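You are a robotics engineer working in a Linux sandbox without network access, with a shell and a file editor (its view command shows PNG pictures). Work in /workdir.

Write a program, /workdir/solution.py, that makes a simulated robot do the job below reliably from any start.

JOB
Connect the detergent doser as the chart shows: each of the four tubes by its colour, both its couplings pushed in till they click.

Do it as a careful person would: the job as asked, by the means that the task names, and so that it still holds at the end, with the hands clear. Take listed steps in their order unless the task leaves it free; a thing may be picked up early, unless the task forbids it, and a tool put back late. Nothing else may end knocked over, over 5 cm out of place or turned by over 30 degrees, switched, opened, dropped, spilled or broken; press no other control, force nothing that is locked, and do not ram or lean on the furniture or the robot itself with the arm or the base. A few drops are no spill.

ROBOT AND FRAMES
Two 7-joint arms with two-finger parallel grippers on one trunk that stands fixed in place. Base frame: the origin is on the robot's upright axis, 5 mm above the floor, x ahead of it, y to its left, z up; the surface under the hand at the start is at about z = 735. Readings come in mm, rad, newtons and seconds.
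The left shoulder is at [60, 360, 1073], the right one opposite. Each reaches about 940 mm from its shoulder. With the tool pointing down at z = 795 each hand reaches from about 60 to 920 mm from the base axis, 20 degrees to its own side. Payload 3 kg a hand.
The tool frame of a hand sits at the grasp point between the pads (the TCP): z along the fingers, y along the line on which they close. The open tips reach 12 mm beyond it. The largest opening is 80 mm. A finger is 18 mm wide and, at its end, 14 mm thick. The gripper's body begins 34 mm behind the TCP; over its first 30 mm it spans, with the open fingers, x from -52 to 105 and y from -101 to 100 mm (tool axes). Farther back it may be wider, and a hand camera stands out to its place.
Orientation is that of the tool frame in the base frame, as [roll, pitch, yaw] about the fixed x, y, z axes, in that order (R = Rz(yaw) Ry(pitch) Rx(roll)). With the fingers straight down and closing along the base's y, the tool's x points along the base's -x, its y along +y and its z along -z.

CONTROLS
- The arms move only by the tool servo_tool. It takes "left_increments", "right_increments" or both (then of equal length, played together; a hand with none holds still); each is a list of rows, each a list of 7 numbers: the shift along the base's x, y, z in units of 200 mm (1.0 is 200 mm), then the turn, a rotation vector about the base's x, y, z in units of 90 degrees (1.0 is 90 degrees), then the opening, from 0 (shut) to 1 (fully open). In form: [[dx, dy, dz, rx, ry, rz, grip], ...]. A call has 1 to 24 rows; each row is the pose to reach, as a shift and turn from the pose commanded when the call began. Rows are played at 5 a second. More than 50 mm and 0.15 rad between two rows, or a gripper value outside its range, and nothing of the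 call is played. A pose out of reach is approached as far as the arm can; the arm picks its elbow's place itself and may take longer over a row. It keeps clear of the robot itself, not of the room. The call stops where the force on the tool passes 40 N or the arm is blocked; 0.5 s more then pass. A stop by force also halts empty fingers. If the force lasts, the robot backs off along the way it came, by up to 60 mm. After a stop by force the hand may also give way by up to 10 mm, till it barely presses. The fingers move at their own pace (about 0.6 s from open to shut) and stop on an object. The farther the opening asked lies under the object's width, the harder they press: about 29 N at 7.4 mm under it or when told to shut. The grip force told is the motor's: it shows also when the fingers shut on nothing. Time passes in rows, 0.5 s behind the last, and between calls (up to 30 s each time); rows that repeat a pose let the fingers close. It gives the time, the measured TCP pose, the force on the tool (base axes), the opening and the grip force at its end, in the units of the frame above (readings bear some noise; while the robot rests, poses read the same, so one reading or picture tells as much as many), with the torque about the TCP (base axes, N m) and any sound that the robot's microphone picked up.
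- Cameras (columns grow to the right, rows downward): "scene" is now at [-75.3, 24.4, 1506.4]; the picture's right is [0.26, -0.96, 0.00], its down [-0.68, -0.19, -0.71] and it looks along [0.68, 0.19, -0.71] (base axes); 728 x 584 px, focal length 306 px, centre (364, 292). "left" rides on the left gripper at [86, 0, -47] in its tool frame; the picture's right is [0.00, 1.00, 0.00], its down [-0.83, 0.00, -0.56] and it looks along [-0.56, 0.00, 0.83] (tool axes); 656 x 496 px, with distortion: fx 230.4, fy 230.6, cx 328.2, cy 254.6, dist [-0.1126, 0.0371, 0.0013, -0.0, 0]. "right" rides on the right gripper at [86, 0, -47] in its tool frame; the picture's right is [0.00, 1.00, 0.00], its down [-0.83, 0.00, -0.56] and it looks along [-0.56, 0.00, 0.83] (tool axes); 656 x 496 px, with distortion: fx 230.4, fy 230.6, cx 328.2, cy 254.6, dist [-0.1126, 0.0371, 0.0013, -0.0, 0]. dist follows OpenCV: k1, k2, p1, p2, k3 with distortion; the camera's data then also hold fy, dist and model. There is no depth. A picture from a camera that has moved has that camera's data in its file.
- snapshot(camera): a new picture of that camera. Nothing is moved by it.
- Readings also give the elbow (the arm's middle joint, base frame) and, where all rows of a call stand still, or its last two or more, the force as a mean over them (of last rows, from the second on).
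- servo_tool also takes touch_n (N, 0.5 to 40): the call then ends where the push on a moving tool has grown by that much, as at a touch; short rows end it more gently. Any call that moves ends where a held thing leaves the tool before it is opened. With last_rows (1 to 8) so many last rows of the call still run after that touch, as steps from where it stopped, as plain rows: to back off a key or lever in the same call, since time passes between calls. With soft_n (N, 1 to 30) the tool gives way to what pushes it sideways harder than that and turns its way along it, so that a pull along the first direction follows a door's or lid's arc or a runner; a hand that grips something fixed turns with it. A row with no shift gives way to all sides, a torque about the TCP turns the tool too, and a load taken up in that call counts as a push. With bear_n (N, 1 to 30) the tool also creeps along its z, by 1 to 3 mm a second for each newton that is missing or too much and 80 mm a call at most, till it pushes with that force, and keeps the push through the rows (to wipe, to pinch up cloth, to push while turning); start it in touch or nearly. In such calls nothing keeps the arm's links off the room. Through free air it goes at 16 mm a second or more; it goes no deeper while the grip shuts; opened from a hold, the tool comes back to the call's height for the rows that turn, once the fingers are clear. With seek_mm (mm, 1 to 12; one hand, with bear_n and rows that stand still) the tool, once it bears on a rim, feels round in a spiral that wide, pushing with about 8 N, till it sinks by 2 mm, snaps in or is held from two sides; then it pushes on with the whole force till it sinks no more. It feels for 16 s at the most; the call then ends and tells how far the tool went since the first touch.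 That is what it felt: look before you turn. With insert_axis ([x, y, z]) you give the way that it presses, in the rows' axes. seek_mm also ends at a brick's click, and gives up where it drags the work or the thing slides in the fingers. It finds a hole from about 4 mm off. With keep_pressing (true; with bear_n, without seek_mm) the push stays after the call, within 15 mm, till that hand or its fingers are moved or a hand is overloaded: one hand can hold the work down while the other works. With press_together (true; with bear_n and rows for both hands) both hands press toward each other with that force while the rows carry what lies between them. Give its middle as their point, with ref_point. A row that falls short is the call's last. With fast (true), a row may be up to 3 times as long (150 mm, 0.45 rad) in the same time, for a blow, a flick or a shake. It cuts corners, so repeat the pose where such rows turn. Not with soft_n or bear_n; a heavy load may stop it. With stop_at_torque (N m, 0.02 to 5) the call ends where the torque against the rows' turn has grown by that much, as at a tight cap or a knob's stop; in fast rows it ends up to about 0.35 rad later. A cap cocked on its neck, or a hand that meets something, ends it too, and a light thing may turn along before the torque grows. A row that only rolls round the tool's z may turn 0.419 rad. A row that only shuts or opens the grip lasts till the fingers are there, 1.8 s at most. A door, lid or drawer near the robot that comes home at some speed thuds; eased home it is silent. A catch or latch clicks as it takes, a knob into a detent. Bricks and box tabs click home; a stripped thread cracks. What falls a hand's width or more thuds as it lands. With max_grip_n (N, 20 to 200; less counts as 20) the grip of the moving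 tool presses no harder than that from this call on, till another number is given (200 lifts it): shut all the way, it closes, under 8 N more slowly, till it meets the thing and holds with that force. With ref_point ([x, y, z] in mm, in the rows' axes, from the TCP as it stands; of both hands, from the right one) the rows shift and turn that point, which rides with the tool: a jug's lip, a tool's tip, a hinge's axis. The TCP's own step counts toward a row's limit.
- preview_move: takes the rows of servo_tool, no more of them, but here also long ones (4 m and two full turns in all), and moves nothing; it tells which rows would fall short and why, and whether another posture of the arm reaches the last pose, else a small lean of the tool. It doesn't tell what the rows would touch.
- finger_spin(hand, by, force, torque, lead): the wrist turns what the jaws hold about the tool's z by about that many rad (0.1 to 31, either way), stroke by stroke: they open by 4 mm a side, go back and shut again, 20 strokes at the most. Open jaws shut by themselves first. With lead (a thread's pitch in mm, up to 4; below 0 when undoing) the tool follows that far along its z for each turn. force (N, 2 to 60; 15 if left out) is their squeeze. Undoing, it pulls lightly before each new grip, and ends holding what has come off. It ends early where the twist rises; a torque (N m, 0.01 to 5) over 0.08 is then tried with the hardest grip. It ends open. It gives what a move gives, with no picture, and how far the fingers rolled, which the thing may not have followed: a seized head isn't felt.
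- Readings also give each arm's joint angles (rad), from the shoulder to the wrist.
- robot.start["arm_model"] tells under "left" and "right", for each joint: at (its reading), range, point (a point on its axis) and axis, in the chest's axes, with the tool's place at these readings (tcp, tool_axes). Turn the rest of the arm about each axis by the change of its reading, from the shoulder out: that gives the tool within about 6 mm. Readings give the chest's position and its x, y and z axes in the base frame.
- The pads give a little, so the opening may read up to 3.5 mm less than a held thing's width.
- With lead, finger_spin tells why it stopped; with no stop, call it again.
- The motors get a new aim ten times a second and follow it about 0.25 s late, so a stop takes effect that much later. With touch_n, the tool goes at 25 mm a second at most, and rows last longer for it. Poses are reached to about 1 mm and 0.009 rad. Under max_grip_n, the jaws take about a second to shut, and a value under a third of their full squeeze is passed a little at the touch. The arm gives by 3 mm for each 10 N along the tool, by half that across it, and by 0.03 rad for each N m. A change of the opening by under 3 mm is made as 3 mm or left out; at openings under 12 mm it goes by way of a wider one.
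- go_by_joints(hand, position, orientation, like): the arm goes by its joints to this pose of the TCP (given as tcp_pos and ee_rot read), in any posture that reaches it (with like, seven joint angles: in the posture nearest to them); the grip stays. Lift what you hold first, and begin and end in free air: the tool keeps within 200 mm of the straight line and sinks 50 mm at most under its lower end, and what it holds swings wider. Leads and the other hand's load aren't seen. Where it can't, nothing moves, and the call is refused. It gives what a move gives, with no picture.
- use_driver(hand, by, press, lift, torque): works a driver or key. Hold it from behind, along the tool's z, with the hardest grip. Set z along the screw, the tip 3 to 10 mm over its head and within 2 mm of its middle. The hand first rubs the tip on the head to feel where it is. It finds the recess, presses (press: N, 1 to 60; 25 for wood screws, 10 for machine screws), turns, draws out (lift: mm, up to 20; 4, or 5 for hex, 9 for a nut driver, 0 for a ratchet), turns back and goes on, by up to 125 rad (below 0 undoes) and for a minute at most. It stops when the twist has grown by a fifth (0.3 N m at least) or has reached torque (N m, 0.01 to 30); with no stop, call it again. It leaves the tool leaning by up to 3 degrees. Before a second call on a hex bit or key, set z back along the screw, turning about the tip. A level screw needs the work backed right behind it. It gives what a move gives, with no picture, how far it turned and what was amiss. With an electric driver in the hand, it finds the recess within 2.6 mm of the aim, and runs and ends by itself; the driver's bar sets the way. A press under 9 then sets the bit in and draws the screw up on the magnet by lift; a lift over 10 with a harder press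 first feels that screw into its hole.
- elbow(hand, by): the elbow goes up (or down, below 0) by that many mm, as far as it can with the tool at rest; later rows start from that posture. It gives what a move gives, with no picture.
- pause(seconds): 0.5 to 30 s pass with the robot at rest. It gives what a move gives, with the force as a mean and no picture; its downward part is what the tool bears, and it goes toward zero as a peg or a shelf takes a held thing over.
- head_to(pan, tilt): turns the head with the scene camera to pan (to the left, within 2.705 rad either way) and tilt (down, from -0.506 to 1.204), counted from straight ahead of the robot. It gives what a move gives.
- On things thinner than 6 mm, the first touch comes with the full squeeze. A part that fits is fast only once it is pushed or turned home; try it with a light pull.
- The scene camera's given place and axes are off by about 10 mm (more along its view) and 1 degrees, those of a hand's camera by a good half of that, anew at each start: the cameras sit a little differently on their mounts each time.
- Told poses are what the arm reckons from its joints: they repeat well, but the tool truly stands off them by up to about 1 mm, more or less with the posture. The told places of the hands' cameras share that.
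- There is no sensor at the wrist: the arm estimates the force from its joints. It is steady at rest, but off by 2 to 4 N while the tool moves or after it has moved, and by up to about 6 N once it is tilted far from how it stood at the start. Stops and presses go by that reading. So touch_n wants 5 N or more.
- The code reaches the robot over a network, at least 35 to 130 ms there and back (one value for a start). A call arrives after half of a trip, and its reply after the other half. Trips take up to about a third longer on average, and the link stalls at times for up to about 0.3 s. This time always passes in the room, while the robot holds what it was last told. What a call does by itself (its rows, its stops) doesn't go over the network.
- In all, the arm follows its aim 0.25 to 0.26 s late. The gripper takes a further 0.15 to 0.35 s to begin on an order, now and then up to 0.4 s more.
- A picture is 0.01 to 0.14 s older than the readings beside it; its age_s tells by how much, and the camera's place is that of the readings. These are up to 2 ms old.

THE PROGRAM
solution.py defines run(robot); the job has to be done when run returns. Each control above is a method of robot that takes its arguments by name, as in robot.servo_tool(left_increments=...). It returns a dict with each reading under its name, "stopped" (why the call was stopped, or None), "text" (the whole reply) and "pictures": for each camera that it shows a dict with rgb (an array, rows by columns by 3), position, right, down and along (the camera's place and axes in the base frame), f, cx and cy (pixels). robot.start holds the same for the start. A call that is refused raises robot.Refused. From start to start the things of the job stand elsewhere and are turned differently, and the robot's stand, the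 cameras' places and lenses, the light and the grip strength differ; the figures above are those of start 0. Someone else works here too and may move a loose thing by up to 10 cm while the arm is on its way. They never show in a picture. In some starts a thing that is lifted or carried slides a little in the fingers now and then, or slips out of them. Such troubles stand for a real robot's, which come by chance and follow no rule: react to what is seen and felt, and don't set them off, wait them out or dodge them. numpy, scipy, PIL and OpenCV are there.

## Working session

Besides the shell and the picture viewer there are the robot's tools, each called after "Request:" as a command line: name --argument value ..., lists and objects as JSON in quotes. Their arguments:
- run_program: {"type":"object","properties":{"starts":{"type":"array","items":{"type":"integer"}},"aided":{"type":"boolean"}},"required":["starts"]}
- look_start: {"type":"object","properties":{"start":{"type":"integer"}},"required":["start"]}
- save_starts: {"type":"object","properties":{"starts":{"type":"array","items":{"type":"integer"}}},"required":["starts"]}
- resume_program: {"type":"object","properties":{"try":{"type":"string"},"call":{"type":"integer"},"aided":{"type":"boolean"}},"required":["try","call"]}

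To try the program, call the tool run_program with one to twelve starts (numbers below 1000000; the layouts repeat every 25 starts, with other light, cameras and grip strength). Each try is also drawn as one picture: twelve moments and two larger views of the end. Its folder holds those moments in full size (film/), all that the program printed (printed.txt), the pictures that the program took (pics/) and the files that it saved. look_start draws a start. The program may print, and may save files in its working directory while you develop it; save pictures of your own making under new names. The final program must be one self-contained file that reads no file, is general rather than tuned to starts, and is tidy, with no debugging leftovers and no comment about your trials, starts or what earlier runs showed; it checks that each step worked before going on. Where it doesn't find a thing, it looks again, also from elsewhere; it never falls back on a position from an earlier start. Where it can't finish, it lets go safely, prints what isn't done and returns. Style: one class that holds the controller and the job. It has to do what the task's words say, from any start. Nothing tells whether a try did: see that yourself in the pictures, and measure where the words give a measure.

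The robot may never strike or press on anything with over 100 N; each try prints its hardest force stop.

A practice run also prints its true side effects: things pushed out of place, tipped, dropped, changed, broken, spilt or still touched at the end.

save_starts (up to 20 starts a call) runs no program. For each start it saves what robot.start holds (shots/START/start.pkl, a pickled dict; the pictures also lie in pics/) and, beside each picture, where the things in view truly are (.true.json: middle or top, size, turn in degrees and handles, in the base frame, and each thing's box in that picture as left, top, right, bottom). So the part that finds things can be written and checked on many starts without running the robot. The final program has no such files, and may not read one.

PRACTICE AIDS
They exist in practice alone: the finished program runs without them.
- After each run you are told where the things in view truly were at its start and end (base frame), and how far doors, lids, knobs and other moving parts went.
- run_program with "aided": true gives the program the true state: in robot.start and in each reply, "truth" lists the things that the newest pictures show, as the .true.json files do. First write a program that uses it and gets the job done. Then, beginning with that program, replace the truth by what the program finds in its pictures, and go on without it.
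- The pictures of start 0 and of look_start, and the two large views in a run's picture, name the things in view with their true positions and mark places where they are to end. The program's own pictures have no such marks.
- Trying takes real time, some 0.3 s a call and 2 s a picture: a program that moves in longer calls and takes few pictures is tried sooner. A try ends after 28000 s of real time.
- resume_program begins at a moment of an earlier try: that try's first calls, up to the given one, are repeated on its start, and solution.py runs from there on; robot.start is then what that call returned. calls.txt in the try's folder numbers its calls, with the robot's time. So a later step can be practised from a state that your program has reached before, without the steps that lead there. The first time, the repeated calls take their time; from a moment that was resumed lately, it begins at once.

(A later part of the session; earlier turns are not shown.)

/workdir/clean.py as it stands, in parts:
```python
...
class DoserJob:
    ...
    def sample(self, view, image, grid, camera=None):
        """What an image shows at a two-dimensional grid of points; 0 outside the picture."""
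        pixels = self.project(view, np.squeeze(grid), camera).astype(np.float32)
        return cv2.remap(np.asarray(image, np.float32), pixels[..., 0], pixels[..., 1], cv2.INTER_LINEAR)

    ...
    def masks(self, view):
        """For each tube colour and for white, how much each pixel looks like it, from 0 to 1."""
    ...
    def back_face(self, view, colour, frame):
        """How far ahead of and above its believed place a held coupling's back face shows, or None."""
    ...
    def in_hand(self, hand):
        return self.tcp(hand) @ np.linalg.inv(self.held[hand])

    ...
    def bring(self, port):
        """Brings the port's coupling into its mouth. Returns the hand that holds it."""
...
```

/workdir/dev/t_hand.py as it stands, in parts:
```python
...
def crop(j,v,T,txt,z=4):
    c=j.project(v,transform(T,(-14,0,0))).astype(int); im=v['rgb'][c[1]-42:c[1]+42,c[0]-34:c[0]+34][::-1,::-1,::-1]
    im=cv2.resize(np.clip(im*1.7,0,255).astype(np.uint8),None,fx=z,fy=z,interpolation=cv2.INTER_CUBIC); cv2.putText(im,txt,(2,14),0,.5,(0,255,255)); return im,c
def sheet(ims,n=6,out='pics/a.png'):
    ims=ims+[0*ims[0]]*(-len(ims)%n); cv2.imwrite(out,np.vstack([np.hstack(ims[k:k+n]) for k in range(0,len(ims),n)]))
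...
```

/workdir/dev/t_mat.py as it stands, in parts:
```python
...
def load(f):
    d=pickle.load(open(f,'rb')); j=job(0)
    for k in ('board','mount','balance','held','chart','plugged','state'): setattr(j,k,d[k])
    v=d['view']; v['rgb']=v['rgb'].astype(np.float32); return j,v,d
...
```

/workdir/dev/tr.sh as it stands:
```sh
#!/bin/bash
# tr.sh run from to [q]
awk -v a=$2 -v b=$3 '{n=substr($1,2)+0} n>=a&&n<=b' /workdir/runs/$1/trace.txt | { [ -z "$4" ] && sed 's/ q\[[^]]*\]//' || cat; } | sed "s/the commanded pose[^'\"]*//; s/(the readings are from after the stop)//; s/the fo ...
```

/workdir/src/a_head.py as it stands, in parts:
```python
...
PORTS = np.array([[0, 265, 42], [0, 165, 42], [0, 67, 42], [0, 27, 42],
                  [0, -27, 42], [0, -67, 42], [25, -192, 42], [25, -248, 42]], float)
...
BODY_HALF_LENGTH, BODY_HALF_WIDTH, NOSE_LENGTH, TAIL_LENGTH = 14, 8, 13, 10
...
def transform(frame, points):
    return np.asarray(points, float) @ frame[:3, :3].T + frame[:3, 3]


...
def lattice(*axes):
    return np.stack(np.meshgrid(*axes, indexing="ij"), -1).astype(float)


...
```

```bash
cd /workdir; ls runs/010_start30 | grep -v pkl; dev/tr.sh 010_start30 40 125 q; echo; grep -n "limit" runs/010_start32/trace.txt | head -1 | cut -c1-100; dev/tr.sh 010_start32 44 56
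```

```text
calls.txt
film
film.png
pics
printed.txt
solution.py
trace.txt
#40 snap left confirm
#41 t55.4 servo l p[-157.1 213.3 46.5] F[-1.4 2.3 -0.5] gap 30.3/0.1 q[1.45, 1.25, -1.17, 2.34, 1.0, 0.77, 1.23] {'touch_n': 15} 
#42 t57.2 servo l p[-156.9 213.6 15.7] F[-0.1 1.8 -1.4] gap 30.3/0.1 q[1.41, 1.29, -1.1, 2.31, 1.05, 0.74, 1.23] {'touch_n': 9} 
#43 t58.7 servo l p[-156.9 213.6 15.8] F[-0. 1.7 -1.9] gap 15.2/43.4 q[1.41, 1.29, -1.1, 2.31, 1.05, 0.74, 1.23] 
#44 snap left bring
#45 t65.4 servo l p[-111.6 232.3 64.2] F[-1.8 2.3 -0.2] gap 15.2/42.8 q[1.29, 1.06, -1.13, 2.39, 2.17, 0.56, -1.4] {'touch_n': 15} 
#46 t69.4 servo l p[-46.4 262.6 48.7] F[-1.1 -0.4 0.2] gap 15.2/43.5 q[1.15, 1.27, -1.06, 2.14, 2.03, 0.38, -1.28] {'touch_n': 15} 
#47 snap left bring
#48 t71.1 servo l p[-72.8 262.8 48.5] F[-1.1 2. -0.5] gap 15.2/43.2 q[1.21, 1.26, -1.06, 2.22, 2.1, 0.38, -1.34] {'touch_n': 15} 
#49 t73.2 servo l p[-73. 247. 33.4] F[-2.3 -0.3 1.5] gap 15.2/42.2 q[1.16, 1.18, -1.06, 2.23, 2.19, 0.54, -1.39] {'touch_n': 9} { in row 7 (left): changed by as much as was asked; 's line, as far along as the tool got", 'stopped in row 7 (left hand)'
#50 t74.6 servo l p[-72.8 247.1 33.3] F[-3.3 0.4 0.9] gap 26.3/0.1 q[1.16, 1.18, -1.06, 2.23, 2.19, 0.55, -1.39] 
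#51 t76.3 servo l p[-76.4 248.9 62.5] F[-1.4 0.4 -0.3] gap 26.3/0.1 q[1.18, 1.1, -1.12, 2.28, 2.13, 0.56, -1.38] {'touch_n': 15} 
#52 t78.3 servo l p[-75.8 221.8 116.7] F[-2.6 0.9 -0.7] gap 26.3/0.0 q[1.29, 0.97, -1.21, 2.33, 1.93, 0.5, -1.25] 
#53 t80.2 go_by l p[-81.9 172.7 156.5] F[-2.1 0.8 0.8] gap 26.3/0.0 q[1.21, 0.56, -1.22, 2.31, 1.2, 0.7, -0.78] dq 0.01
#54 t82.0 go_by l p[-115.6 196.4 218.3] F[-2. 0.7 0.1] gap 26.3/0.0 q[1.06, 0.14, -1.18, 2.28, 0.44, 0.9, -0.29] dq 0.07
#55 t84.2 go_by l p[-94.7 169.9 199.9] F[-1.7 1.6 1.5] gap 26.3/0.1 q[0.3, 0.21, -0.32, 2.12, 0.1, 1.0, 0.04] dq 0.02
#56 snap left survey
#57 t87.2 go_by l p[-109.3 213.7 207.5] F[-1.9 0.8 -1.3] gap 26.3/0.1 q[0.78, 0.3, -0.94, 2.1, 0.38, 1.15, 0.03] dq 0.05
#58 t89.0 go_by l p[-63.7 257.5 95. ] F[-1.2 1.5 0. ] gap 26.3/0.0 q[1.0, 0.91, -1.16, 2.14, 1.16, 0.85, -0.3] dq 0.05
#59 snap left confirm
#60 t92.1 servo l p[-63.7 257.2 46.6] F[-1.7 1. 0.3] gap 30.3/0.0 q[1.04, 1.04, -0.96, 2.17, 1.95, 0.31, -0.81] {'touch_n': 15} 
#61 t93.8 servo l p[-63.5 257.4 29.2] F[-1.3 2.5 1.7] gap 30.3/0.0 q[1.03, 1.08, -0.94, 2.15, 2.0, 0.32, -0.84] {'touch_n': 9} { in row 6 (left): changed by as much as was asked; 's line, as far along as the tool got", 'stopped in row 6 (left hand)':
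#62 t95.4 servo l p[-63.6 257.5 29.3] F[-1.5 2.2 1.8] gap 26.3/0.0 q[1.03, 1.08, -0.94, 2.15, 2.0, 0.32, -0.84] 
#63 t97.1 servo l p[-66.9 257.4 57. ] F[-1.3 -0.3 -0.5] gap 26.3/0.2 q[1.05, 1.0, -0.97, 2.2, 1.92, 0.3, -0.81] {'touch_n': 15} 
#64 t99.1 servo l p[-75. 220.1 114.6] F[-1.8 2.3 0. ] gap 26.3/0.0 q[1.19, 0.83, -1.04, 2.3, 1.61, 0.22, -0.55] 
#65 t101.0 go_by l p[-72.3 176.2 175.8] F[-1.7 1.1 0. ] gap 26.3/0.0 q[1.16, 0.4, -1.12, 2.35, 0.89, 0.44, -0.22] dq 0.04
#66 t102.7 go_by l p[-115.3 194.7 217.1] F[-2.2 0.3 -0.9] gap 26.3/0.1 q[1.15, 0.03, -1.22, 2.38, 0.24, 0.7, 0.08] dq 0.04
#67 t104.8 go_by l p[-94.6 170.6 200.1] F[-0.7 1.3 0.3] gap 26.3/0.1 q[0.4, 0.22, -0.42, 2.12, 0.12, 1.0, 0.01] dq 0.03
#68 snap left survey
#69 t107.5 go_by l p[-109. 214.4 208. ] F[ 0. 1.4 -1.3] gap 26.3/0.1 q[0.84, 0.3, -0.99, 2.13, 0.38, 1.12, -0.06] dq 0.05
#70 t109.3 go_by l p[-63.7 258.5 95.1] F[-1.4 -0.3 0.5] gap 26.3/0.0 q[0.99, 0.89, -1.15, 2.14, 1.15, 0.84, -0.45] dq 0.05
#71 snap left confirm
#72 t112.4 servo l p[-64.3 258.2 46.3] F[-1.7 1.5 -0.1] gap 30.0/0.1 q[1.0, 0.99, -0.95, 2.18, 2.05, 0.35, -1.09] {'touch_n': 15} 
#73 t114.0 servo l p[-64.4 258.4 31.4] F[-2.4 1.1 0.9] gap 30.0/0.1 q[0.99, 1.03, -0.93, 2.16, 2.1, 0.36, -1.11] {'touch_n': 9} { in row 5 (left): changed by as much as was asked; 's line, as far along as the tool got", 'stopped in row 5 (left hand)'
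#74 t115.3 servo l p[-64.4 258.4 31.5] F[-3.1 0.8 0.6] gap 26.3/0.1 q[0.99, 1.03, -0.93, 2.16, 2.1, 0.36, -1.11] 
#75 t117.1 servo l p[-67.7 258.4 59.1] F[-2.4 0.5 -1.2] gap 26.3/0.0 q[1.02, 0.94, -0.96, 2.21, 2.02, 0.34, -1.08] {'touch_n': 15} 
#76 t119.0 servo l p[-75.5 219.6 114.1] F[-1.6 0.4 1.5] gap 26.3/0.0 q[1.13, 0.75, -1.0, 2.29, 1.75, 0.21, -0.87] 
#77 t121.1 go_by l p[-72.9 133.2 99.9] F[-0.3 0.9 0.3] gap 26.3/0.1 q[0.69, 0.46, -0.63, 2.21, 0.9, 0.59, -0.4] dq 0.05
#78 t123.1 go_by l p[-94.7 170.2 200.1] F[-0.4 1.1 -1.2] gap 26.3/0.1 q[0.35, 0.21, -0.37, 2.12, 0.1, 1.0, 0.03] dq 0.01
#79 snap left survey
#80 t126.7 go_by l p[-96.4 243.3 100.3] F[-0.8 1.1 1. ] gap 26.3/0.1 q[0.44, 0.36, -0.53, 2.36, 0.7, 0.4, -1.11] dq 0.02
#81 t128.3 servo l p[-96.4 243.2 100.4] F[-0.9 1. 1. ] gap 0.0/32.0 q[0.44, 0.36, -0.53, 2.36, 0.7, 0.4, -1.11] 
#82 t132.4 servo l p[-71.1 242.8 29.7] F[-2. 0.2 0.4] gap 0.0/32.1 q[0.28, 0.58, -0.35, 2.21, 0.88, 0.34, -1.25] {'touch_n': 15} { in row 10 (left): changed by as much as was asked; 's line, as far along as the tool got", 'stopped in row 10 (left han
#83 t133.8 servo l p[-71.1 242.9 29.8] F[-2.3 0.2 1.3] gap 25.9/0.0 q[0.28, 0.58, -0.35, 2.21, 0.88, 0.34, -1.25] 
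#84 t135.5 servo l p[-74.6 243. 57.3] F[-0.6 0.7 0.3] gap 25.9/0.0 q[0.33, 0.5, -0.4, 2.25, 0.81, 0.37, -1.19] {'touch_n': 15} 
#85 t137.5 servo l p[-74.8 220.4 114.4] F[-1.5 0.7 -0.2] gap 25.9/0.1 q[0.46, 0.36, -0.52, 2.3, 0.63, 0.44, -1.0] 
#86 t139.8 go_by l p[-95.1 169.9 199.8] F[-0.9 -0. -0.1] gap 25.9/0.1 q[0.31, 0.21, -0.32, 2.12, 0.09, 1.0, 0.04] dq 0.02
#87 snap left survey
#88 t142.7 go_by l p[-109.1 214.3 207.6] F[-1.1 -0.5 -0.4] gap 25.9/0.1 q[0.78, 0.31, -0.95, 2.09, 0.38, 1.16, 0.04] dq 0.05
#89 t144.5 go_by l p[-63.4 259.1 94.9] F[-1.3 0.8 -0.3] gap 25.9/0.1 q[1.0, 0.92, -1.17, 2.14, 1.16, 0.85, -0.27] dq 0.05
#90 snap left confirm
#91 t147.6 servo l p[-63. 258.3 45.9] F[-1.3 0.6 0.3] gap 30.0/0.0 q[1.04, 1.04, -0.96, 2.17, 1.94, 0.3, -0.79] {'touch_n': 15} 
#92 t149.4 servo l p[-62.6 258.8 25.8] F[-1.2 0.4 -0.4] gap 30.0/0.1 q[1.01, 1.09, -0.93, 2.14, 1.99, 0.31, -0.82] {'touch_n': 9} { in row 6 (left): changed by as much as was asked; 's line, as far along as the tool got", 'stopped in row 6 (left hand
#93 t150.8 servo l p[-63.1 258.7 26.1] F[0.2 0.7 1.3] gap 25.9/0.1 q[1.02, 1.09, -0.93, 2.14, 2.0, 0.31, -0.82] 
#94 t152.5 servo l p[-66.1 258.3 53.7] F[-1.9 0.1 -0.2] gap 25.9/0.0 q[1.04, 1.01, -0.96, 2.19, 1.91, 0.29, -0.78] {'touch_n': 15} 
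#95 t154.7 servo l p[-75.3 219.9 115.3] F[-2.5 1. -1.2] gap 25.9/0.1 q[1.19, 0.83, -1.04, 2.31, 1.58, 0.22, -0.51] 
#96 t156.6 go_by l p[-74.3 175.7 165.1] F[-3. 0.7 -0.1] gap 25.9/0.1 q[1.11, 0.41, -1.08, 2.34, 0.87, 0.46, -0.18] dq 0.05
#97 t158.2 go_by l p[-115.4 195.9 217.1] F[-0.3 0.3 0.6] gap 25.9/0.1 q[1.04, 0.04, -1.12, 2.36, 0.25, 0.74, 0.08] dq 0.05
#98 t160.2 go_by l p[-94.8 170.1 199.5] F[-1.1 0.6 1. ] gap 25.9/0.0 q[0.3, 0.21, -0.32, 2.12, 0.09, 1.0, 0.04] dq 0.02
#99 snap left survey
#100 t163.0 go_by l p[-108.7 213.9 207.5] F[-2.2 1.5 -1. ] gap 25.9/0.0 q[0.78, 0.3, -0.94, 2.1, 0.37, 1.15, 0.04] dq 0.05
#101 t164.8 go_by l p[-62.8 259. 95. ] F[-1.2 1.5 -0.3] gap 25.9/0.1 q[0.99, 0.9, -1.16, 2.14, 1.14, 0.85, -0.27] dq 0.05
#102 snap left confirm
#103 t167.9 servo l p[-62.7 258.6 46.8] F[-3. 1.4 -0.3] gap 30.0/0.1 q[1.02, 1.02, -0.94, 2.17, 1.92, 0.28, -0.79] {'touch_n': 15} 
#104 t169.8 servo l p[-62.2 259. 24.2] F[-2.5 1.6 -0.9] gap 30.0/0.1 q[1.0, 1.08, -0.91, 2.13, 1.99, 0.3, -0.83] {'touch_n': 9} { in row 6 (left): changed by as much as was asked; 's line, as far along as the tool got", 'stopped in row 6 (left hand)'
#105 t171.2 servo l p[-62.1 259. 24.2] F[-2.7 1.7 -0.9] gap 25.9/0.1 q[1.0, 1.08, -0.91, 2.13, 1.99, 0.3, -0.83] 
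#106 t172.9 servo l p[-65.4 258.5 52.4] F[-2.4 0.8 -0.3] gap 25.9/0.2 q[1.02, 1.0, -0.94, 2.18, 1.9, 0.28, -0.79] {'touch_n': 15} 
#107 t175.1 servo l p[-75.5 220.7 115.2] F[-2.5 1.3 -2. ] gap 25.9/0.0 q[1.18, 0.8, -1.03, 2.31, 1.56, 0.2, -0.51] 
#108 t176.9 go_by l p[-74.1 176.8 166.3] F[-1.4 0.7 0.3] gap 25.9/0.1 q[1.09, 0.39, -1.05, 2.34, 0.86, 0.44, -0.19] dq 0.05
#109 t178.6 go_by l p[-115.1 195.1 217.7] F[-1.5 1.1 -0.1] gap 25.9/0.0 q[1.04, 0.03, -1.11, 2.37, 0.24, 0.72, 0.08] dq 0.04
#110 t180.5 go_by l p[-95.1 169.9 200.2] F[0.2 0.8 0.4] gap 25.9/0.0 q[0.35, 0.21, -0.37, 2.12, 0.11, 1.0, 0.03] dq 0.03
#111 snap left survey
#112 t183.9 go_by l p[-94.9 243.6 100.6] F[-3.2 0.5 0.2] gap 25.9/0.0 q[0.43, 0.36, -0.52, 2.35, 0.71, 0.4, -1.11] dq 0.05
#113 t185.5 servo l p[-94.8 243.6 100.6] F[-3.1 0.7 0. ] gap 0.0/33.3 q[0.43, 0.36, -0.52, 2.35, 0.71, 0.4, -1.11] 
#114 t189.8 servo l p[-69.9 243.3 29.9] F[-2.8 1.1 1.9] gap 0.0/33.4 q[0.3, 0.58, -0.37, 2.2, 0.9, 0.35, -1.26] {'touch_n': 15} { in row 10 (left): changed by as much as was asked; 's line, as far along as the tool got", 'stopped in row 10 (left hand
#115 t191.4 servo l p[-70.2 243.3 30. ] F[-2.4 0.3 3. ] gap 25.9/0.0 q[0.3, 0.58, -0.37, 2.2, 0.9, 0.35, -1.26] 
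#116 t193.2 servo l p[-73.4 242.9 57.3] F[-2.1 1.3 -0.1] gap 25.9/0.2 q[0.35, 0.51, -0.42, 2.24, 0.83, 0.38, -1.2] {'touch_n': 15} 
#117 t195.1 servo l p[-74.6 219.6 114.9] F[-1.6 2.1 0.5] gap 25.9/0.1 q[0.48, 0.36, -0.54, 2.3, 0.64, 0.44, -1.01] 
#118 t197.5 go_by l p[-95.3 170.1 199.3] F[-2.2 0.8 0.2] gap 25.9/0.2 q[0.31, 0.21, -0.32, 2.12, 0.1, 1.0, 0.04] dq 0.01
#119 snap left survey
#120 t200.3 go_by l p[-108.8 215. 207.5] F[-1.7 1.5 -1.5] gap 25.9/0.2 q[0.78, 0.3, -0.93, 2.1, 0.37, 1.14, 0.04] dq 0.05
#121 t202.1 go_by l p[-62.3 260.2 94.9] F[-1.5 0.8 -0.6] gap 25.9/0.1 q[0.98, 0.89, -1.14, 2.14, 1.13, 0.83, -0.26] dq 0.05
#122 snap left confirm
#123 t205.2 servo l p[-61.9 260.1 46.6] F[-1.8 1.9 -1. ] gap 30.0/0.0 q[1.01, 1.02, -0.93, 2.16, 1.9, 0.27, -0.76] {'touch_n': 15} 
#124 t207.2 servo l p[-61.8 260.4 21. ] F[-2.4 0.3 0.3] gap 30.0/0.0 q[0.98, 1.08, -0.9, 2.12, 1.98, 0.28, -0.8] {'touch_n': 9} { in row 6 (left): changed by as much as was asked; 's line, as far along as the tool got", 'stopped in row 6 (left hand)'
#125 t208.8 servo l p[-61.9 260.5 21.1] F[-2.4 0.9 0.8] gap 15.2/42.7 q[0.98, 1.08, -0.9, 2.12, 1.98, 0.28, -0.8] 

196:#196 t386.7 servo l p[-185.1 -388.8    8. ] F[0.7 0.3 0.1] gap 16.0/28.4 q[0.68, 1.08, 0.25, 1.4
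#44 t63.2 servo l p[-159.6 212.9 16. ] F[-2.6 2.2 -0.1] gap 30.6/0.0 {'touch_n': 9} 
#45 t65.2 servo l p[-159.6 212.9 16.1] F[-2.6 2. -0.5] gap 15.4/28.1 
#46 snap left bring
#47 t72.0 servo l p[-112.5 231.8 64.9] F[-2. -0.6 -1.8] gap 15.4/28.5 {'touch_n': 15} 
#48 t76.1 servo l p[-47.1 262.3 49.7] F[-3.2 1.1 -0.8] gap 15.4/27.9 {'touch_n': 15} 
#49 snap left bring
#50 t78.7 servo l p[-28.2 261. 50.7] F[-8.6 -0.7 1.3] gap 15.4/27.8 {'touch_n': 14} 
#51 t80.8 servo l p[-22.7 261.1 50.5] F[-25.6 -2.4 2.9] gap 15.4/28.5 {'heard': 'snap'}
#52 t81.6 servo l p[-22.7 261.1 50.4] F[-4.7 0.6 -1.6] gap 15.4/27.9 
#53 t83.2 servo l p[-23.1 261.2 50.5] F[-5.6 1.1 -1.3] gap 26.4/0.1 
#54 t85.0 servo l p[-26.5 260.7 78.6] F[-2.3 0.9 -1.6] gap 26.4/0.0 {'touch_n': 15} 
#55 t87.3 servo l p[-74.8 220.7 114.7] F[-1.5 0.5 -1.4] gap 26.4/0.0 
#56 t89.6 go_by l p[-110.2 110.9 195.8] F[-1. 1.3 -2.2] gap 26.4/0.0 dq 0.02
```

View /workdir/runs/010_start30/film.png

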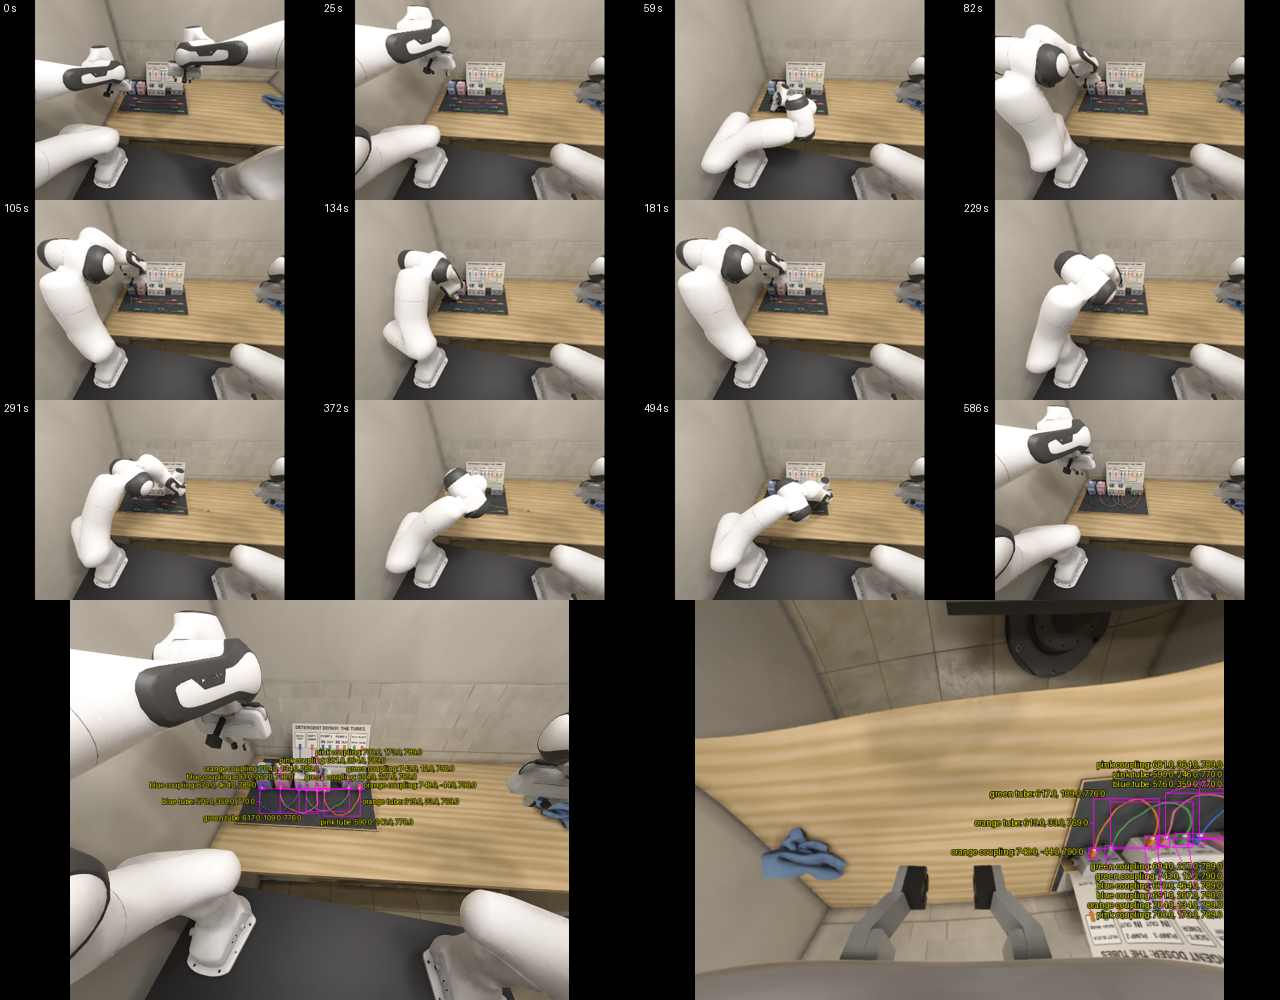

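```bash
cd /workdir && cat dev/t_view.py | head -20; cat > dev/pk.py <<'E'
# pk.py out cols scale pkl... : montage of saved views
import sys,pickle,cv2,numpy as np
out,n,s=sys.argv[1],int(sys.argv[2]),float(sys.argv[3]); ims=[]
for f in sys.argv[4:]:
    im=pickle.load(open(f,'rb'))['view']['rgb'][::-1,::-1,::-1]; im=cv2.resize(np.clip(im*1.3,0,255).astype(np.uint8),None,fx=s,fy=s,interpolation=cv2.INTER_CUBIC)
    cv2.putText(im,f[5:],(3,15),0,.5,(0,255,255)); ims.append(im)
ims+=[0*ims[0]]*(-len(ims)%n); cv2.imwrite(out,np.vstack([np.hstack(ims[k:k+n]) for k in range(0,len(ims),n)]))
E
python3 dev/pk.py pics/a.png 2 1 runs/010_start30/v044* runs/010_start30/v047* runs/010_start30/v056* runs/010_start30/v059*; dev/tr.sh 010_start32 190 203 q
```

```text
exec(open('dev/t_mat.py').read().split("if __name__")[0])
j,v,d=load(sys.argv[1])
print(j.camera(v)[:3,3], j.balance, j.mat_colour(v), j.mount[v['name']][:3,3])
o=j.fit_coupling
def f(*a):
    r=o(*a); print('   fit',a[1],r[0],np.round(r[1],2).tolist()); return r
j.fit_coupling=f
for c in HUES: print(c,[(f[:3,3],heading(f)) for f in j.loose_couplings(v,c)])
m=j.masks(v)
im=np.stack([m['pink']+m['orange']+m['white'],m['green']+.5*m['orange']+m['white'],m['blue']+m['white']+.6*m['pink']],-1)
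cv2.imwrite('pics/a.png',np.hstack([v['rgb'][::-1,::-1,::-1],255*im[::-1,::-1,::-1]]))
#190 snap left survey
#191 t378.1 go_by l p[-130.6 -308.7 148.1] F[ 0. 2.3 -1. ] gap 26.4/0.0 q[0.73, 0.81, 0.03, 1.32, 0.06, 1.03, 0.09] dq 0.02
#192 t379.8 go_by l p[-186.4 -387.6 94.6] F[-1. 0.9 -0.4] gap 26.4/0.1 q[0.83, 0.98, 0.07, 1.18, -0.02, 0.91, -0.56] dq 0.02
#193 snap left confirm
#194 t383.6 servo l p[-185.9 -389.3 36.8] F[-0.4 0.7 0.9] gap 30.4/0.1 q[0.68, 1.01, 0.25, 1.44, 0.1, 0.37, -0.74] {'touch_n': 15} 
#195 t385.4 servo l p[-185.5 -389.6 7.9] F[0. 0.6 2.6] gap 30.2/0.0 q[0.68, 1.08, 0.25, 1.39, 0.1, 0.35, -0.74] {'touch_n': 9} 
#196 t386.7 servo l p[-185.1 -388.8 8. ] F[0.7 0.3 0.1] gap 16.0/28.4 q[0.68, 1.08, 0.25, 1.4, 0.1, 0.35, -0.74] { in row 1 (left): passed its limit at 40 N ; ', '1, the hardest at 40 N', 'stopped in row 1 (left hand)': 'the force on the tool passed 
#197 snap left bring
#198 t393.9 servo l p[-122.1 -305.2 66.3] F[-3. -0.6 -1.5] gap 15.6/27.7 q[1.37, 1.02, -0.68, 1.56, 0.34, 0.54, 0.91] {'touch_n': 15} {'1, the hardest at 40 N'}
#199 t399.7 servo l p[ -18. -247.8 50.8] F[-2. 2.3 -1.1] gap 15.6/28.3 q[1.13, 1.08, -0.61, 1.45, 0.35, 0.5, 0.75] {'touch_n': 15} {'1, the hardest at 40 N'}
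#200 snap left bring
#201 t402.5 servo l p[ -0.3 -249.1 48.7] F[-6.9 2.4 -0.2] gap 15.6/28.5 q[1.14, 1.14, -0.66, 1.42, 0.33, 0.42, 0.81] {'touch_n': 14} {'1, the hardest at 40 N'}
#202 t404.5 servo l p[ 5. -249.3 48.5] F[-20.7 5.6 1. ] gap 15.6/27.8 q[1.13, 1.15, -0.66, 1.4, 0.32, 0.43, 0.81] {'1, the hardest at 40 N'}
#203 t405.8 servo l p[ 8.5 -249.3 48.5] F[-19.6 4.5 1.1] gap 15.6/27.7 q[1.12, 1.16, -0.66, 1.38, 0.32, 0.44, 0.81] {'heard': 'snap', '1, the hardest at 40 N'}
```

View /workdir/pics/a.png

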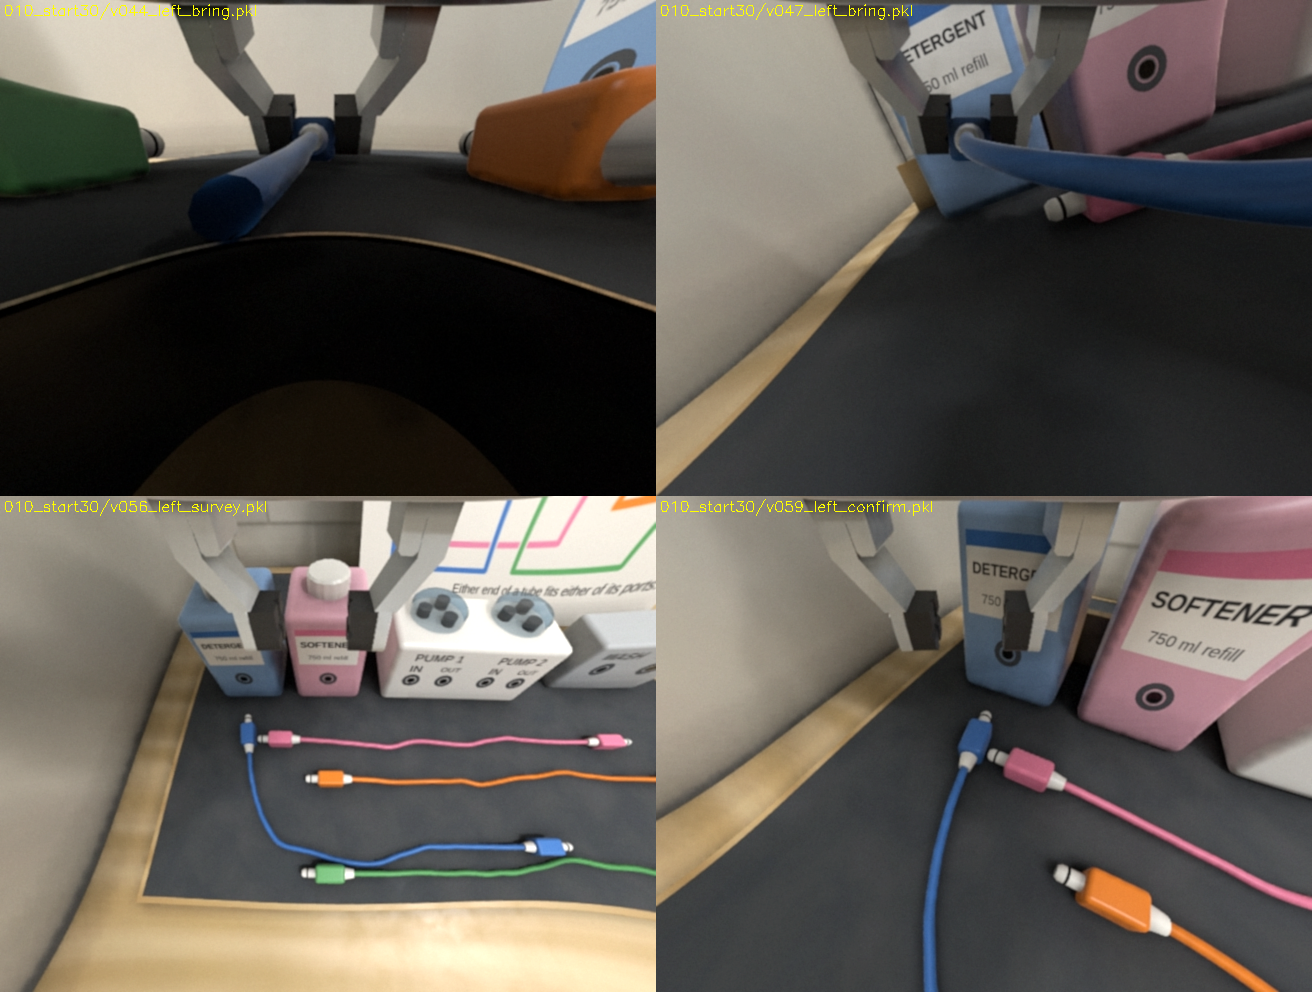

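```bash
cd /workdir && for r in 28 32 36; do ls runs/010_start$r | grep bring | head -8 | tr '\n' ' '; echo; done; python3 dev/pk.py pics/a.png 3 0.75 runs/010_start32/v193* runs/010_start32/v197* $(ls runs/010_start32/*bring* | sed -n 5p) $(ls runs/010_start28/*bring* | sed -n '5p;7p') $(ls runs/010_start36/*bring* | sed -n '5p')
```

```text
v043_left_bring.pkl v046_left_bring.pkl v093_left_bring.pkl v097_left_bring.pkl v119_left_bring.pkl v122_left_bring.pkl v136_left_bring.pkl v138_left_bring.pkl 
v046_left_bring.pkl v049_left_bring.pkl v090_left_bring.pkl v094_left_bring.pkl v119_left_bring.pkl v122_left_bring.pkl v138_left_bring.pkl v140_left_bring.pkl 
v044_left_bring.pkl v047_left_bring.pkl v086_left_bring.pkl v090_left_bring.pkl v104_left_bring.pkl v106_left_bring.pkl v122_left_bring.pkl v125_left_bring.pkl 
```

View /workdir/pics/a.png

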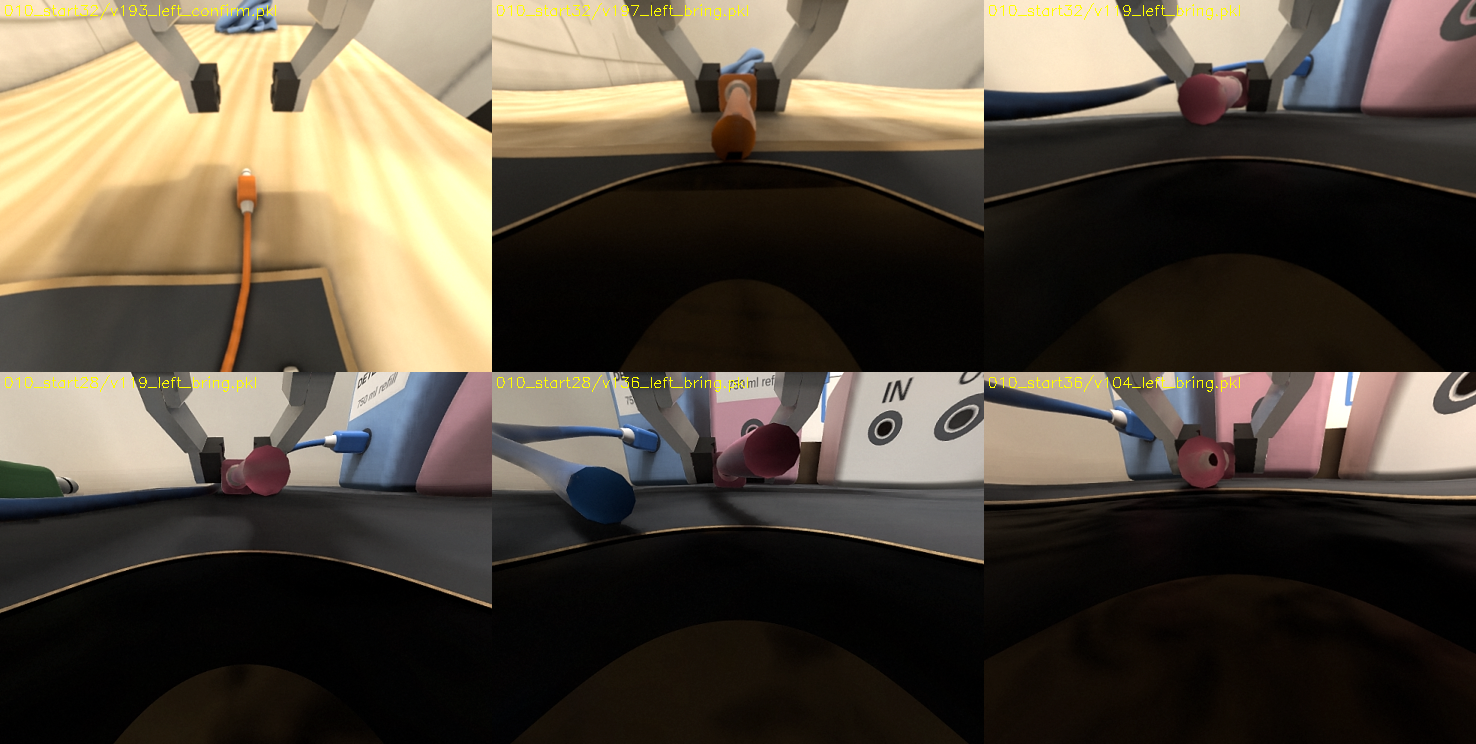

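```bash
cd /workdir && cat > dev/t_arr.py <<'E'
exec(open('dev/t_hand.py').read().split("if __name__=='__main__':\n  ims")[0])
def arrivals(pat):
    for f in sorted(glob.glob(pat)):
        j,v,d=load(f); h=v['name']; T=j.in_hand(h)
        if T[2,3]<30: continue
        port=int(np.argmin(np.abs(PORTS[:,1]-T[1,3]))); tr=None
        if d['truth']:
            W=np.linalg.inv(j.board[h]@T); t=min([t for t in d['truth'] if 'coupling' in t['name']],key=lambda t:np.linalg.norm(transform(W,t['centre'])))
            e=transform(W,t['centre'])-[6.5,0,0]; p=90-t['tilt']; tr=(e,p,e[2]+20.5*np.sin(np.radians(p)))
        yield f,j,v,T,port,tr
if __name__=='__main__':
    ims=[]
    for f,j,v,T,port,tr in arrivals('runs/010*/v*bring.pkl'):
        if port>1: continue
        im,c=crop(j,v,T,f'{f[14:21]} {j.back_face(v,j.chart[port],T)}',3); ims.append(im)
    sheet(ims,8)
E
python3 dev/t_arr.py
```

```text
(no output)
```

View /workdir/pics/a.png

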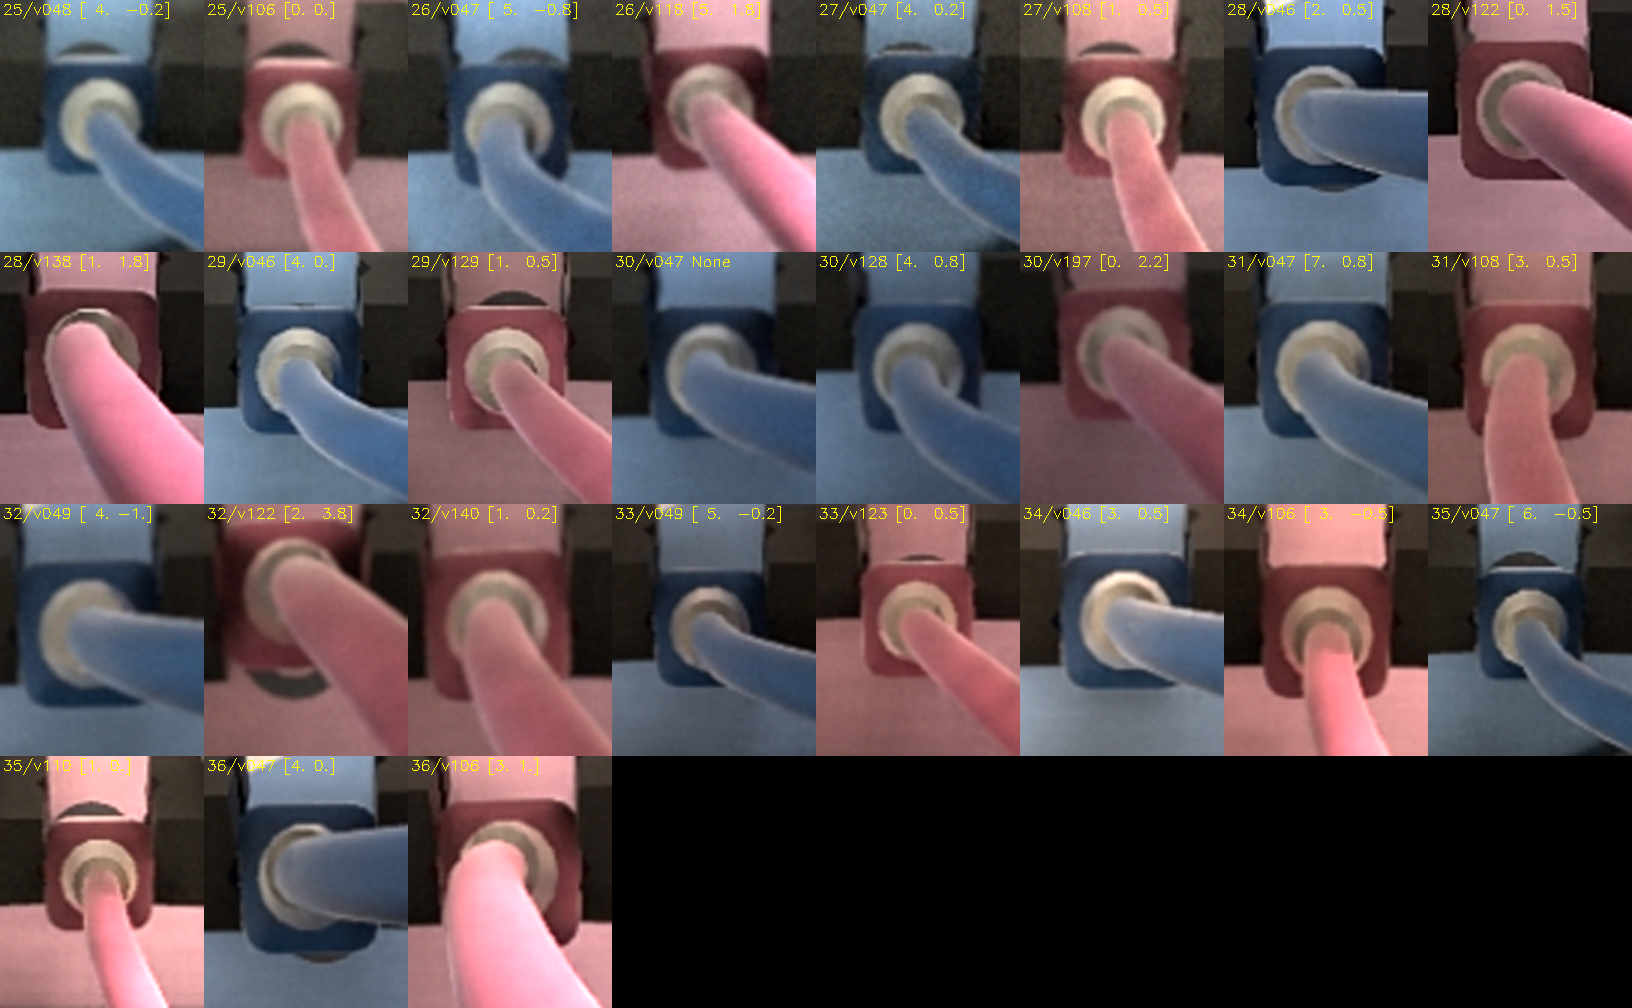

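```bash
cd /workdir && cat > /tmp/bf.py <<'E'
exec(open('dev/t_arr.py').read().split("if __name__=='__main__':\n    ims")[0])
def bf(j,view,colour,frame,mode,cropn,pw):
    image = cv2.GaussianBlur(view["rgb"], (0, 0), 0.7) * j.balance[view["name"]]
    hue, sat, val = cv2.split(cv2.cvtColor(image.astype(np.float32), cv2.COLOR_RGB2HSV))
    m=j.masks(view)[colour]*sat**pw
    if mode: m=m-mode*j.masks(view)['white']
    cell,best=0.25,(0,None)
    y, z = np.meshgrid(*[np.arange(-10, 10.1, cell)] * 2, indexing="ij")
    outline = np.hypot(*np.maximum(np.abs([y, z]) - (BODY_HALF_WIDTH - 2.5), 0)) < 2.5
    template = (outline & (np.hypot(y, z) > 5.5)).astype(np.float32)
    if cropn: template=template[:,cropn:-cropn]
    ys, zs = np.arange(-13, 13.1, cell), np.arange(-22.5, 22.6, cell)
    for ahead in range(-12, 13,2):
        grid = transform(frame, lattice([ahead - BODY_HALF_LENGTH], ys, zs))
        im = j.sample(view, m, grid)
        _, score, _, (column, _) = cv2.minMaxLoc(cv2.matchTemplate(im, template, cv2.TM_CCOEFF_NORMED))
        if score > best[0]: best = score, ahead, zs[column + template.shape[1] // 2]
    return best
A=list(arrivals('runs/009*/v*bring.pkl'))+list(arrivals('runs/010*/v*bring.pkl'))
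pickle.dump(A,open('/tmp/A.pkl','wb'))
for var in [(0,6,0),(0,6,1),(0,6,2),(0,0,1),(0,0,2),(0,3,1)]:
    R=np.array([(*bf(j,v,j.chart[p],T,*var),p,np.nan if tr is None else tr[2]) for f,j,v,T,p,tr in A])
    print(var,'score min',np.sort(R[:,0])[:5].round(2).tolist(),'med',np.median(R[:,0]).round(2))
    for g in ((0,1),(2,3,4,5,6,7)):
        S=R[np.isin(R[:,3],g)]; e=S[:,2]-S[:,4]; print('     ',g,'ahead %.1f±%.1f'%(S[:,1].mean(),S[:,1].std()),'err %.2f±%.2f'%(np.nanmean(e),np.nanstd(e)),'max',np.nanmax(np.abs(e-np.nanmean(e))).round(2))
E
python3 /tmp/bf.py
```

```text
(0, 6, 0) score min [0.45, 0.52, 0.55, 0.56, 0.59] med 0.73
      (0, 1) ahead 3.1±2.4 err 0.21±0.58 max 1.3
      (2, 3, 4, 5, 6, 7) ahead 2.3±2.0 err 0.19±0.63 max 1.47
(0, 6, 1) score min [0.46, 0.54, 0.57, 0.62, 0.62] med 0.75
      (0, 1) ahead 3.1±1.6 err 0.17±0.58 max 1.26
      (2, 3, 4, 5, 6, 7) ahead 3.0±2.1 err 0.09±0.68 max 1.84
(0, 6, 2) score min [0.46, 0.52, 0.6, 0.6, 0.6] med 0.75
      (0, 1) ahead 3.6±1.7 err 0.15±0.56 max 1.24
      (2, 3, 4, 5, 6, 7) ahead 3.6±2.0 err -0.06±0.67 max 1.72
(0, 0, 1) score min [0.47, 0.5, 0.56, 0.57, 0.59] med 0.73
      (0, 1) ahead 3.3±1.8 err 0.17±0.58 max 1.26
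      (2, 3, 4, 5, 6, 7) ahead 3.2±2.2 err 0.05±0.68 max 1.81
(0, 0, 2) score min [0.48, 0.48, 0.56, 0.59, 0.59] med 0.74
      (0, 1) ahead 3.7±1.5 err 0.12±0.56 max 1.22
      (2, 3, 4, 5, 6, 7) ahead 3.9±1.8 err -0.12±0.66 max 1.65
(0, 3, 1) score min [0.46, 0.52, 0.57, 0.6, 0.61] med 0.74
      (0, 1) ahead 3.2±1.7 err 0.17±0.58 max 1.26
      (2, 3, 4, 5, 6, 7) ahead 3.0±2.1 err 0.07±0.68 max 1.82
```

```bash
cd /workdir && for r in runs/009* runs/010*; do echo -n "$r: "; grep "'touch_n': 9" $r/trace.txt | sed -E "s/^#[0-9]+ t[0-9.]+ servo (.) p\[ *[-0-9.]+ +[-0-9.]+ +([-0-9.]+) *\] F\[ *[-0-9.]+ +[-0-9.]+ +([-0-9.]+) *\].*'touch_n': 9\} ?(\{'stopped)?.*/\1\2(\3)\4/" | tr '\n' ' '; echo; done; head -c 600 runs/010_start30/calls.txt; ls runs/010_start30/pics | tail -5;  ls runs/010_start30/film
```

```text
runs/009_start1: l17.(2.4) r16.1(1.9) r7.3(0.8) l16.5(2.4) l21.1(2.2){'stopped l20.6(5.4){'stopped l16.5(2.9) r7.2(1.4) l16.5(2.4) l16.5(2.3) 
runs/009_start4: l16.8(0.6) l15.8(0.4) l6.8(0.) l16.3(1.7) l16.6(0.2) l19.1(2.){'stopped l16.1(-0.3) l6.7(1.8) l15.8(1.) l16.5(1.7) 
runs/009_start5: l16.3(1.1) r15.6(0.) r6.4(-1.1) l16.1(1.) l16.1(0.6) l19.5(0.8){'stopped l16.4(0.2) l6.4(0.) l15.7(1.4) l16.1(0.6) 
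runs/009_start6: l16.2(2.2) r15.6(0.4) r7.3(-0.4) l15.9(0.1) l16.7(2.6) l19.2(2.3){'stopped l16.5(3.1) l7.1(-0.1) l16.2(2.4) l16.5(0.2) 
runs/009_start7: l16.4(-0.1) r15.8(-1.2) r7.3(0.6) l15.9(1.1) l16.8(0.7) l19.1(2.1){'stopped l16.5(-0.8) l20.3(1.5){'stopped l16.4(0.9) l7.6(-0.1) l15.8(0.) l16.(1.7) 
runs/009_start8: l16.(2.2) r15.8(-0.2) r7.2(-1.9) l16.2(1.) l16.3(2.7) l19.2(7.8) l16.2(2.2) l7.(1.1) l16.5(2.2) l16.3(-0.1) 
runs/010_start25: l16.4(-2.1) l16.3(-1.3) l7.6(0.7) l15.9(-0.7) l16.2(0.7) l19.9(2.1){'stopped l15.8(-2.) l7.1(1.1) l16.(0.2) l16.1(0.5) 
runs/010_start26: l16.2(-1.5) r15.8(0.8) r6.9(2.2) l16.4(-0.4) l15.8(-2.3) l19.7(2.){'stopped l19.7(-0.6){'stopped l16.5(-0.8) l15.9(-0.9) r6.8(0.2) l16.2(-1.4) l15.9(-0.5) 
runs/010_start27: l16.5(1.3) r16.3(2.2) r7.8(3.2) l16.1(0.4) l16.5(0.3) l19.5(1.8){'stopped l16.(0.4) l6.8(1.4) l15.2(2.9) l15.8(1.1) 
runs/010_start28: l16.3(0.2) r16.1(2.8) r7.1(0.) l15.5(0.3) l21.(1.3){'stopped l19.8(0.3) l16.8(2.4) l19.4(3.2){'stopped l16.1(-1.5) r7.2(0.1) l16.(1.5) r16.(1.4) 
runs/010_start29: l16.3(0.3) l15.7(0.5) l6.4(-0.4) l7.2(-0.4) l16.4(0.7) l19.8(3.){'stopped l18.8(7.) l15.5(-0.1) l7.2(-1.) l16.1(0.5) l16.3(-0.8) l23.2(1.5){'stopped l15.7(1.3) 
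runs/010_start30: l15.7(-1.4) l33.4(1.5){'stopped l29.2(1.7){'stopped l31.4(0.9){'stopped l25.8(-0.4){'stopped l24.2(-0.9){'stopped l21.(0.3){'stopped r16.1(-0.3) r7.4(1.8) l16.6(1.) l19.7(2.4){'stopped l19.9(2.8){'stopped l16.1(0.3) l7.3(1.2) l15.3(0.4) l15.8(0.7) 
runs/010_start31: l16.4(1.6) r15.8(0.3) r7.3(3.8) l16.1(1.8) l16.4(0.9) l19.2(2.){'stopped l16.1(1.1) l7.2(-0.5) l16.1(0.7) l16.1(-0.1) 
runs/010_start32: l16.(-0.1) r15.8(-0.2) r7.(-0.5) l16.6(0.8) l16.3(-1.8) l16.6(0.9) l16.2(0.2) l20.3(2.4){'stopped l15.9(0.7) l7.9(2.6) l16.1(0.6) l16.9(1.6) 
runs/010_start33: l15.8(-0.8) r17.1(5.8) r8.3(1.7) l15.6(0.3) l19.(3.7){'stopped l18.8(1.3){'stopped l15.8(1.6) l15.6(0.9) l7.3(-0.3) l15.9(-0.8) l15.8(-1.2) 
runs/010_start34: l15.8(-0.3) r15.6(1.4) r6.9(1.8) l16.2(2.) l16.1(-0.3) l19.4(1.3){'stopped l15.7(1.9) l6.8(0.5) l15.9(2.3) l16.(0.2) 
runs/010_start35: l16.6(1.8) r16.1(0.2) r7.5(2.7) l15.9(2.2) l16.6(2.1) l19.5(3.3){'stopped l15.9(1.1) r7.2(1.1) l15.8(0.4) r16.2(1.9) 
runs/010_start36: l16.2(1.5) r16.(2.6) r6.8(2.7) l16.2(1.4) l16.2(1.1) l19.2(8.6) l16.(2.5) r7.1(3.5) r16.1(0.5) r16.2(1.3) 
1 2.6 s go_by_joints
2 4.1 s go_by_joints
3 4.2 s snapshot
4 6.1 s go_by_joints
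5 6.3 s snapshot
6 8.0 s go_by_joints
7 8.0 s snapshot
8 9.4 s go_by_joints
9 10.7 s go_by_joints
10 10.8 s snapshot
11 12.6 s go_by_joints
12 14.1 s go_by_joints
13 14.2 s snapshot
14 16.5 s go_by_joints
15 16.6 s snapshot
16 19.5 s go_by_joints
17 19.5 s snapshot
18 22.3 s go_by_joints
19 24.6 s go_by_joints
20 26.6 s go_by_joints
21 26.7 s snapshot
22 29.1 s go_by_joints
23 29.2 s snapshot
24 31.5 s go_by_joints
25 31.6 s snapshot
26 34.1 s go_by_joints
27 34.1 s snapshot
28 36.4 s go_by_joints
29 37.9 s go_by_j348_left.png
350_left.json
350_left.png
353_left.json
353_left.png
00_0s.png
01_25s.png
02_59s.png
03_82s.png
04_105s.png
05_134s.png
06_181s.png
07_229s.png
08_291s.png
09_372s.png
10_494s.png
11_586s.png
```

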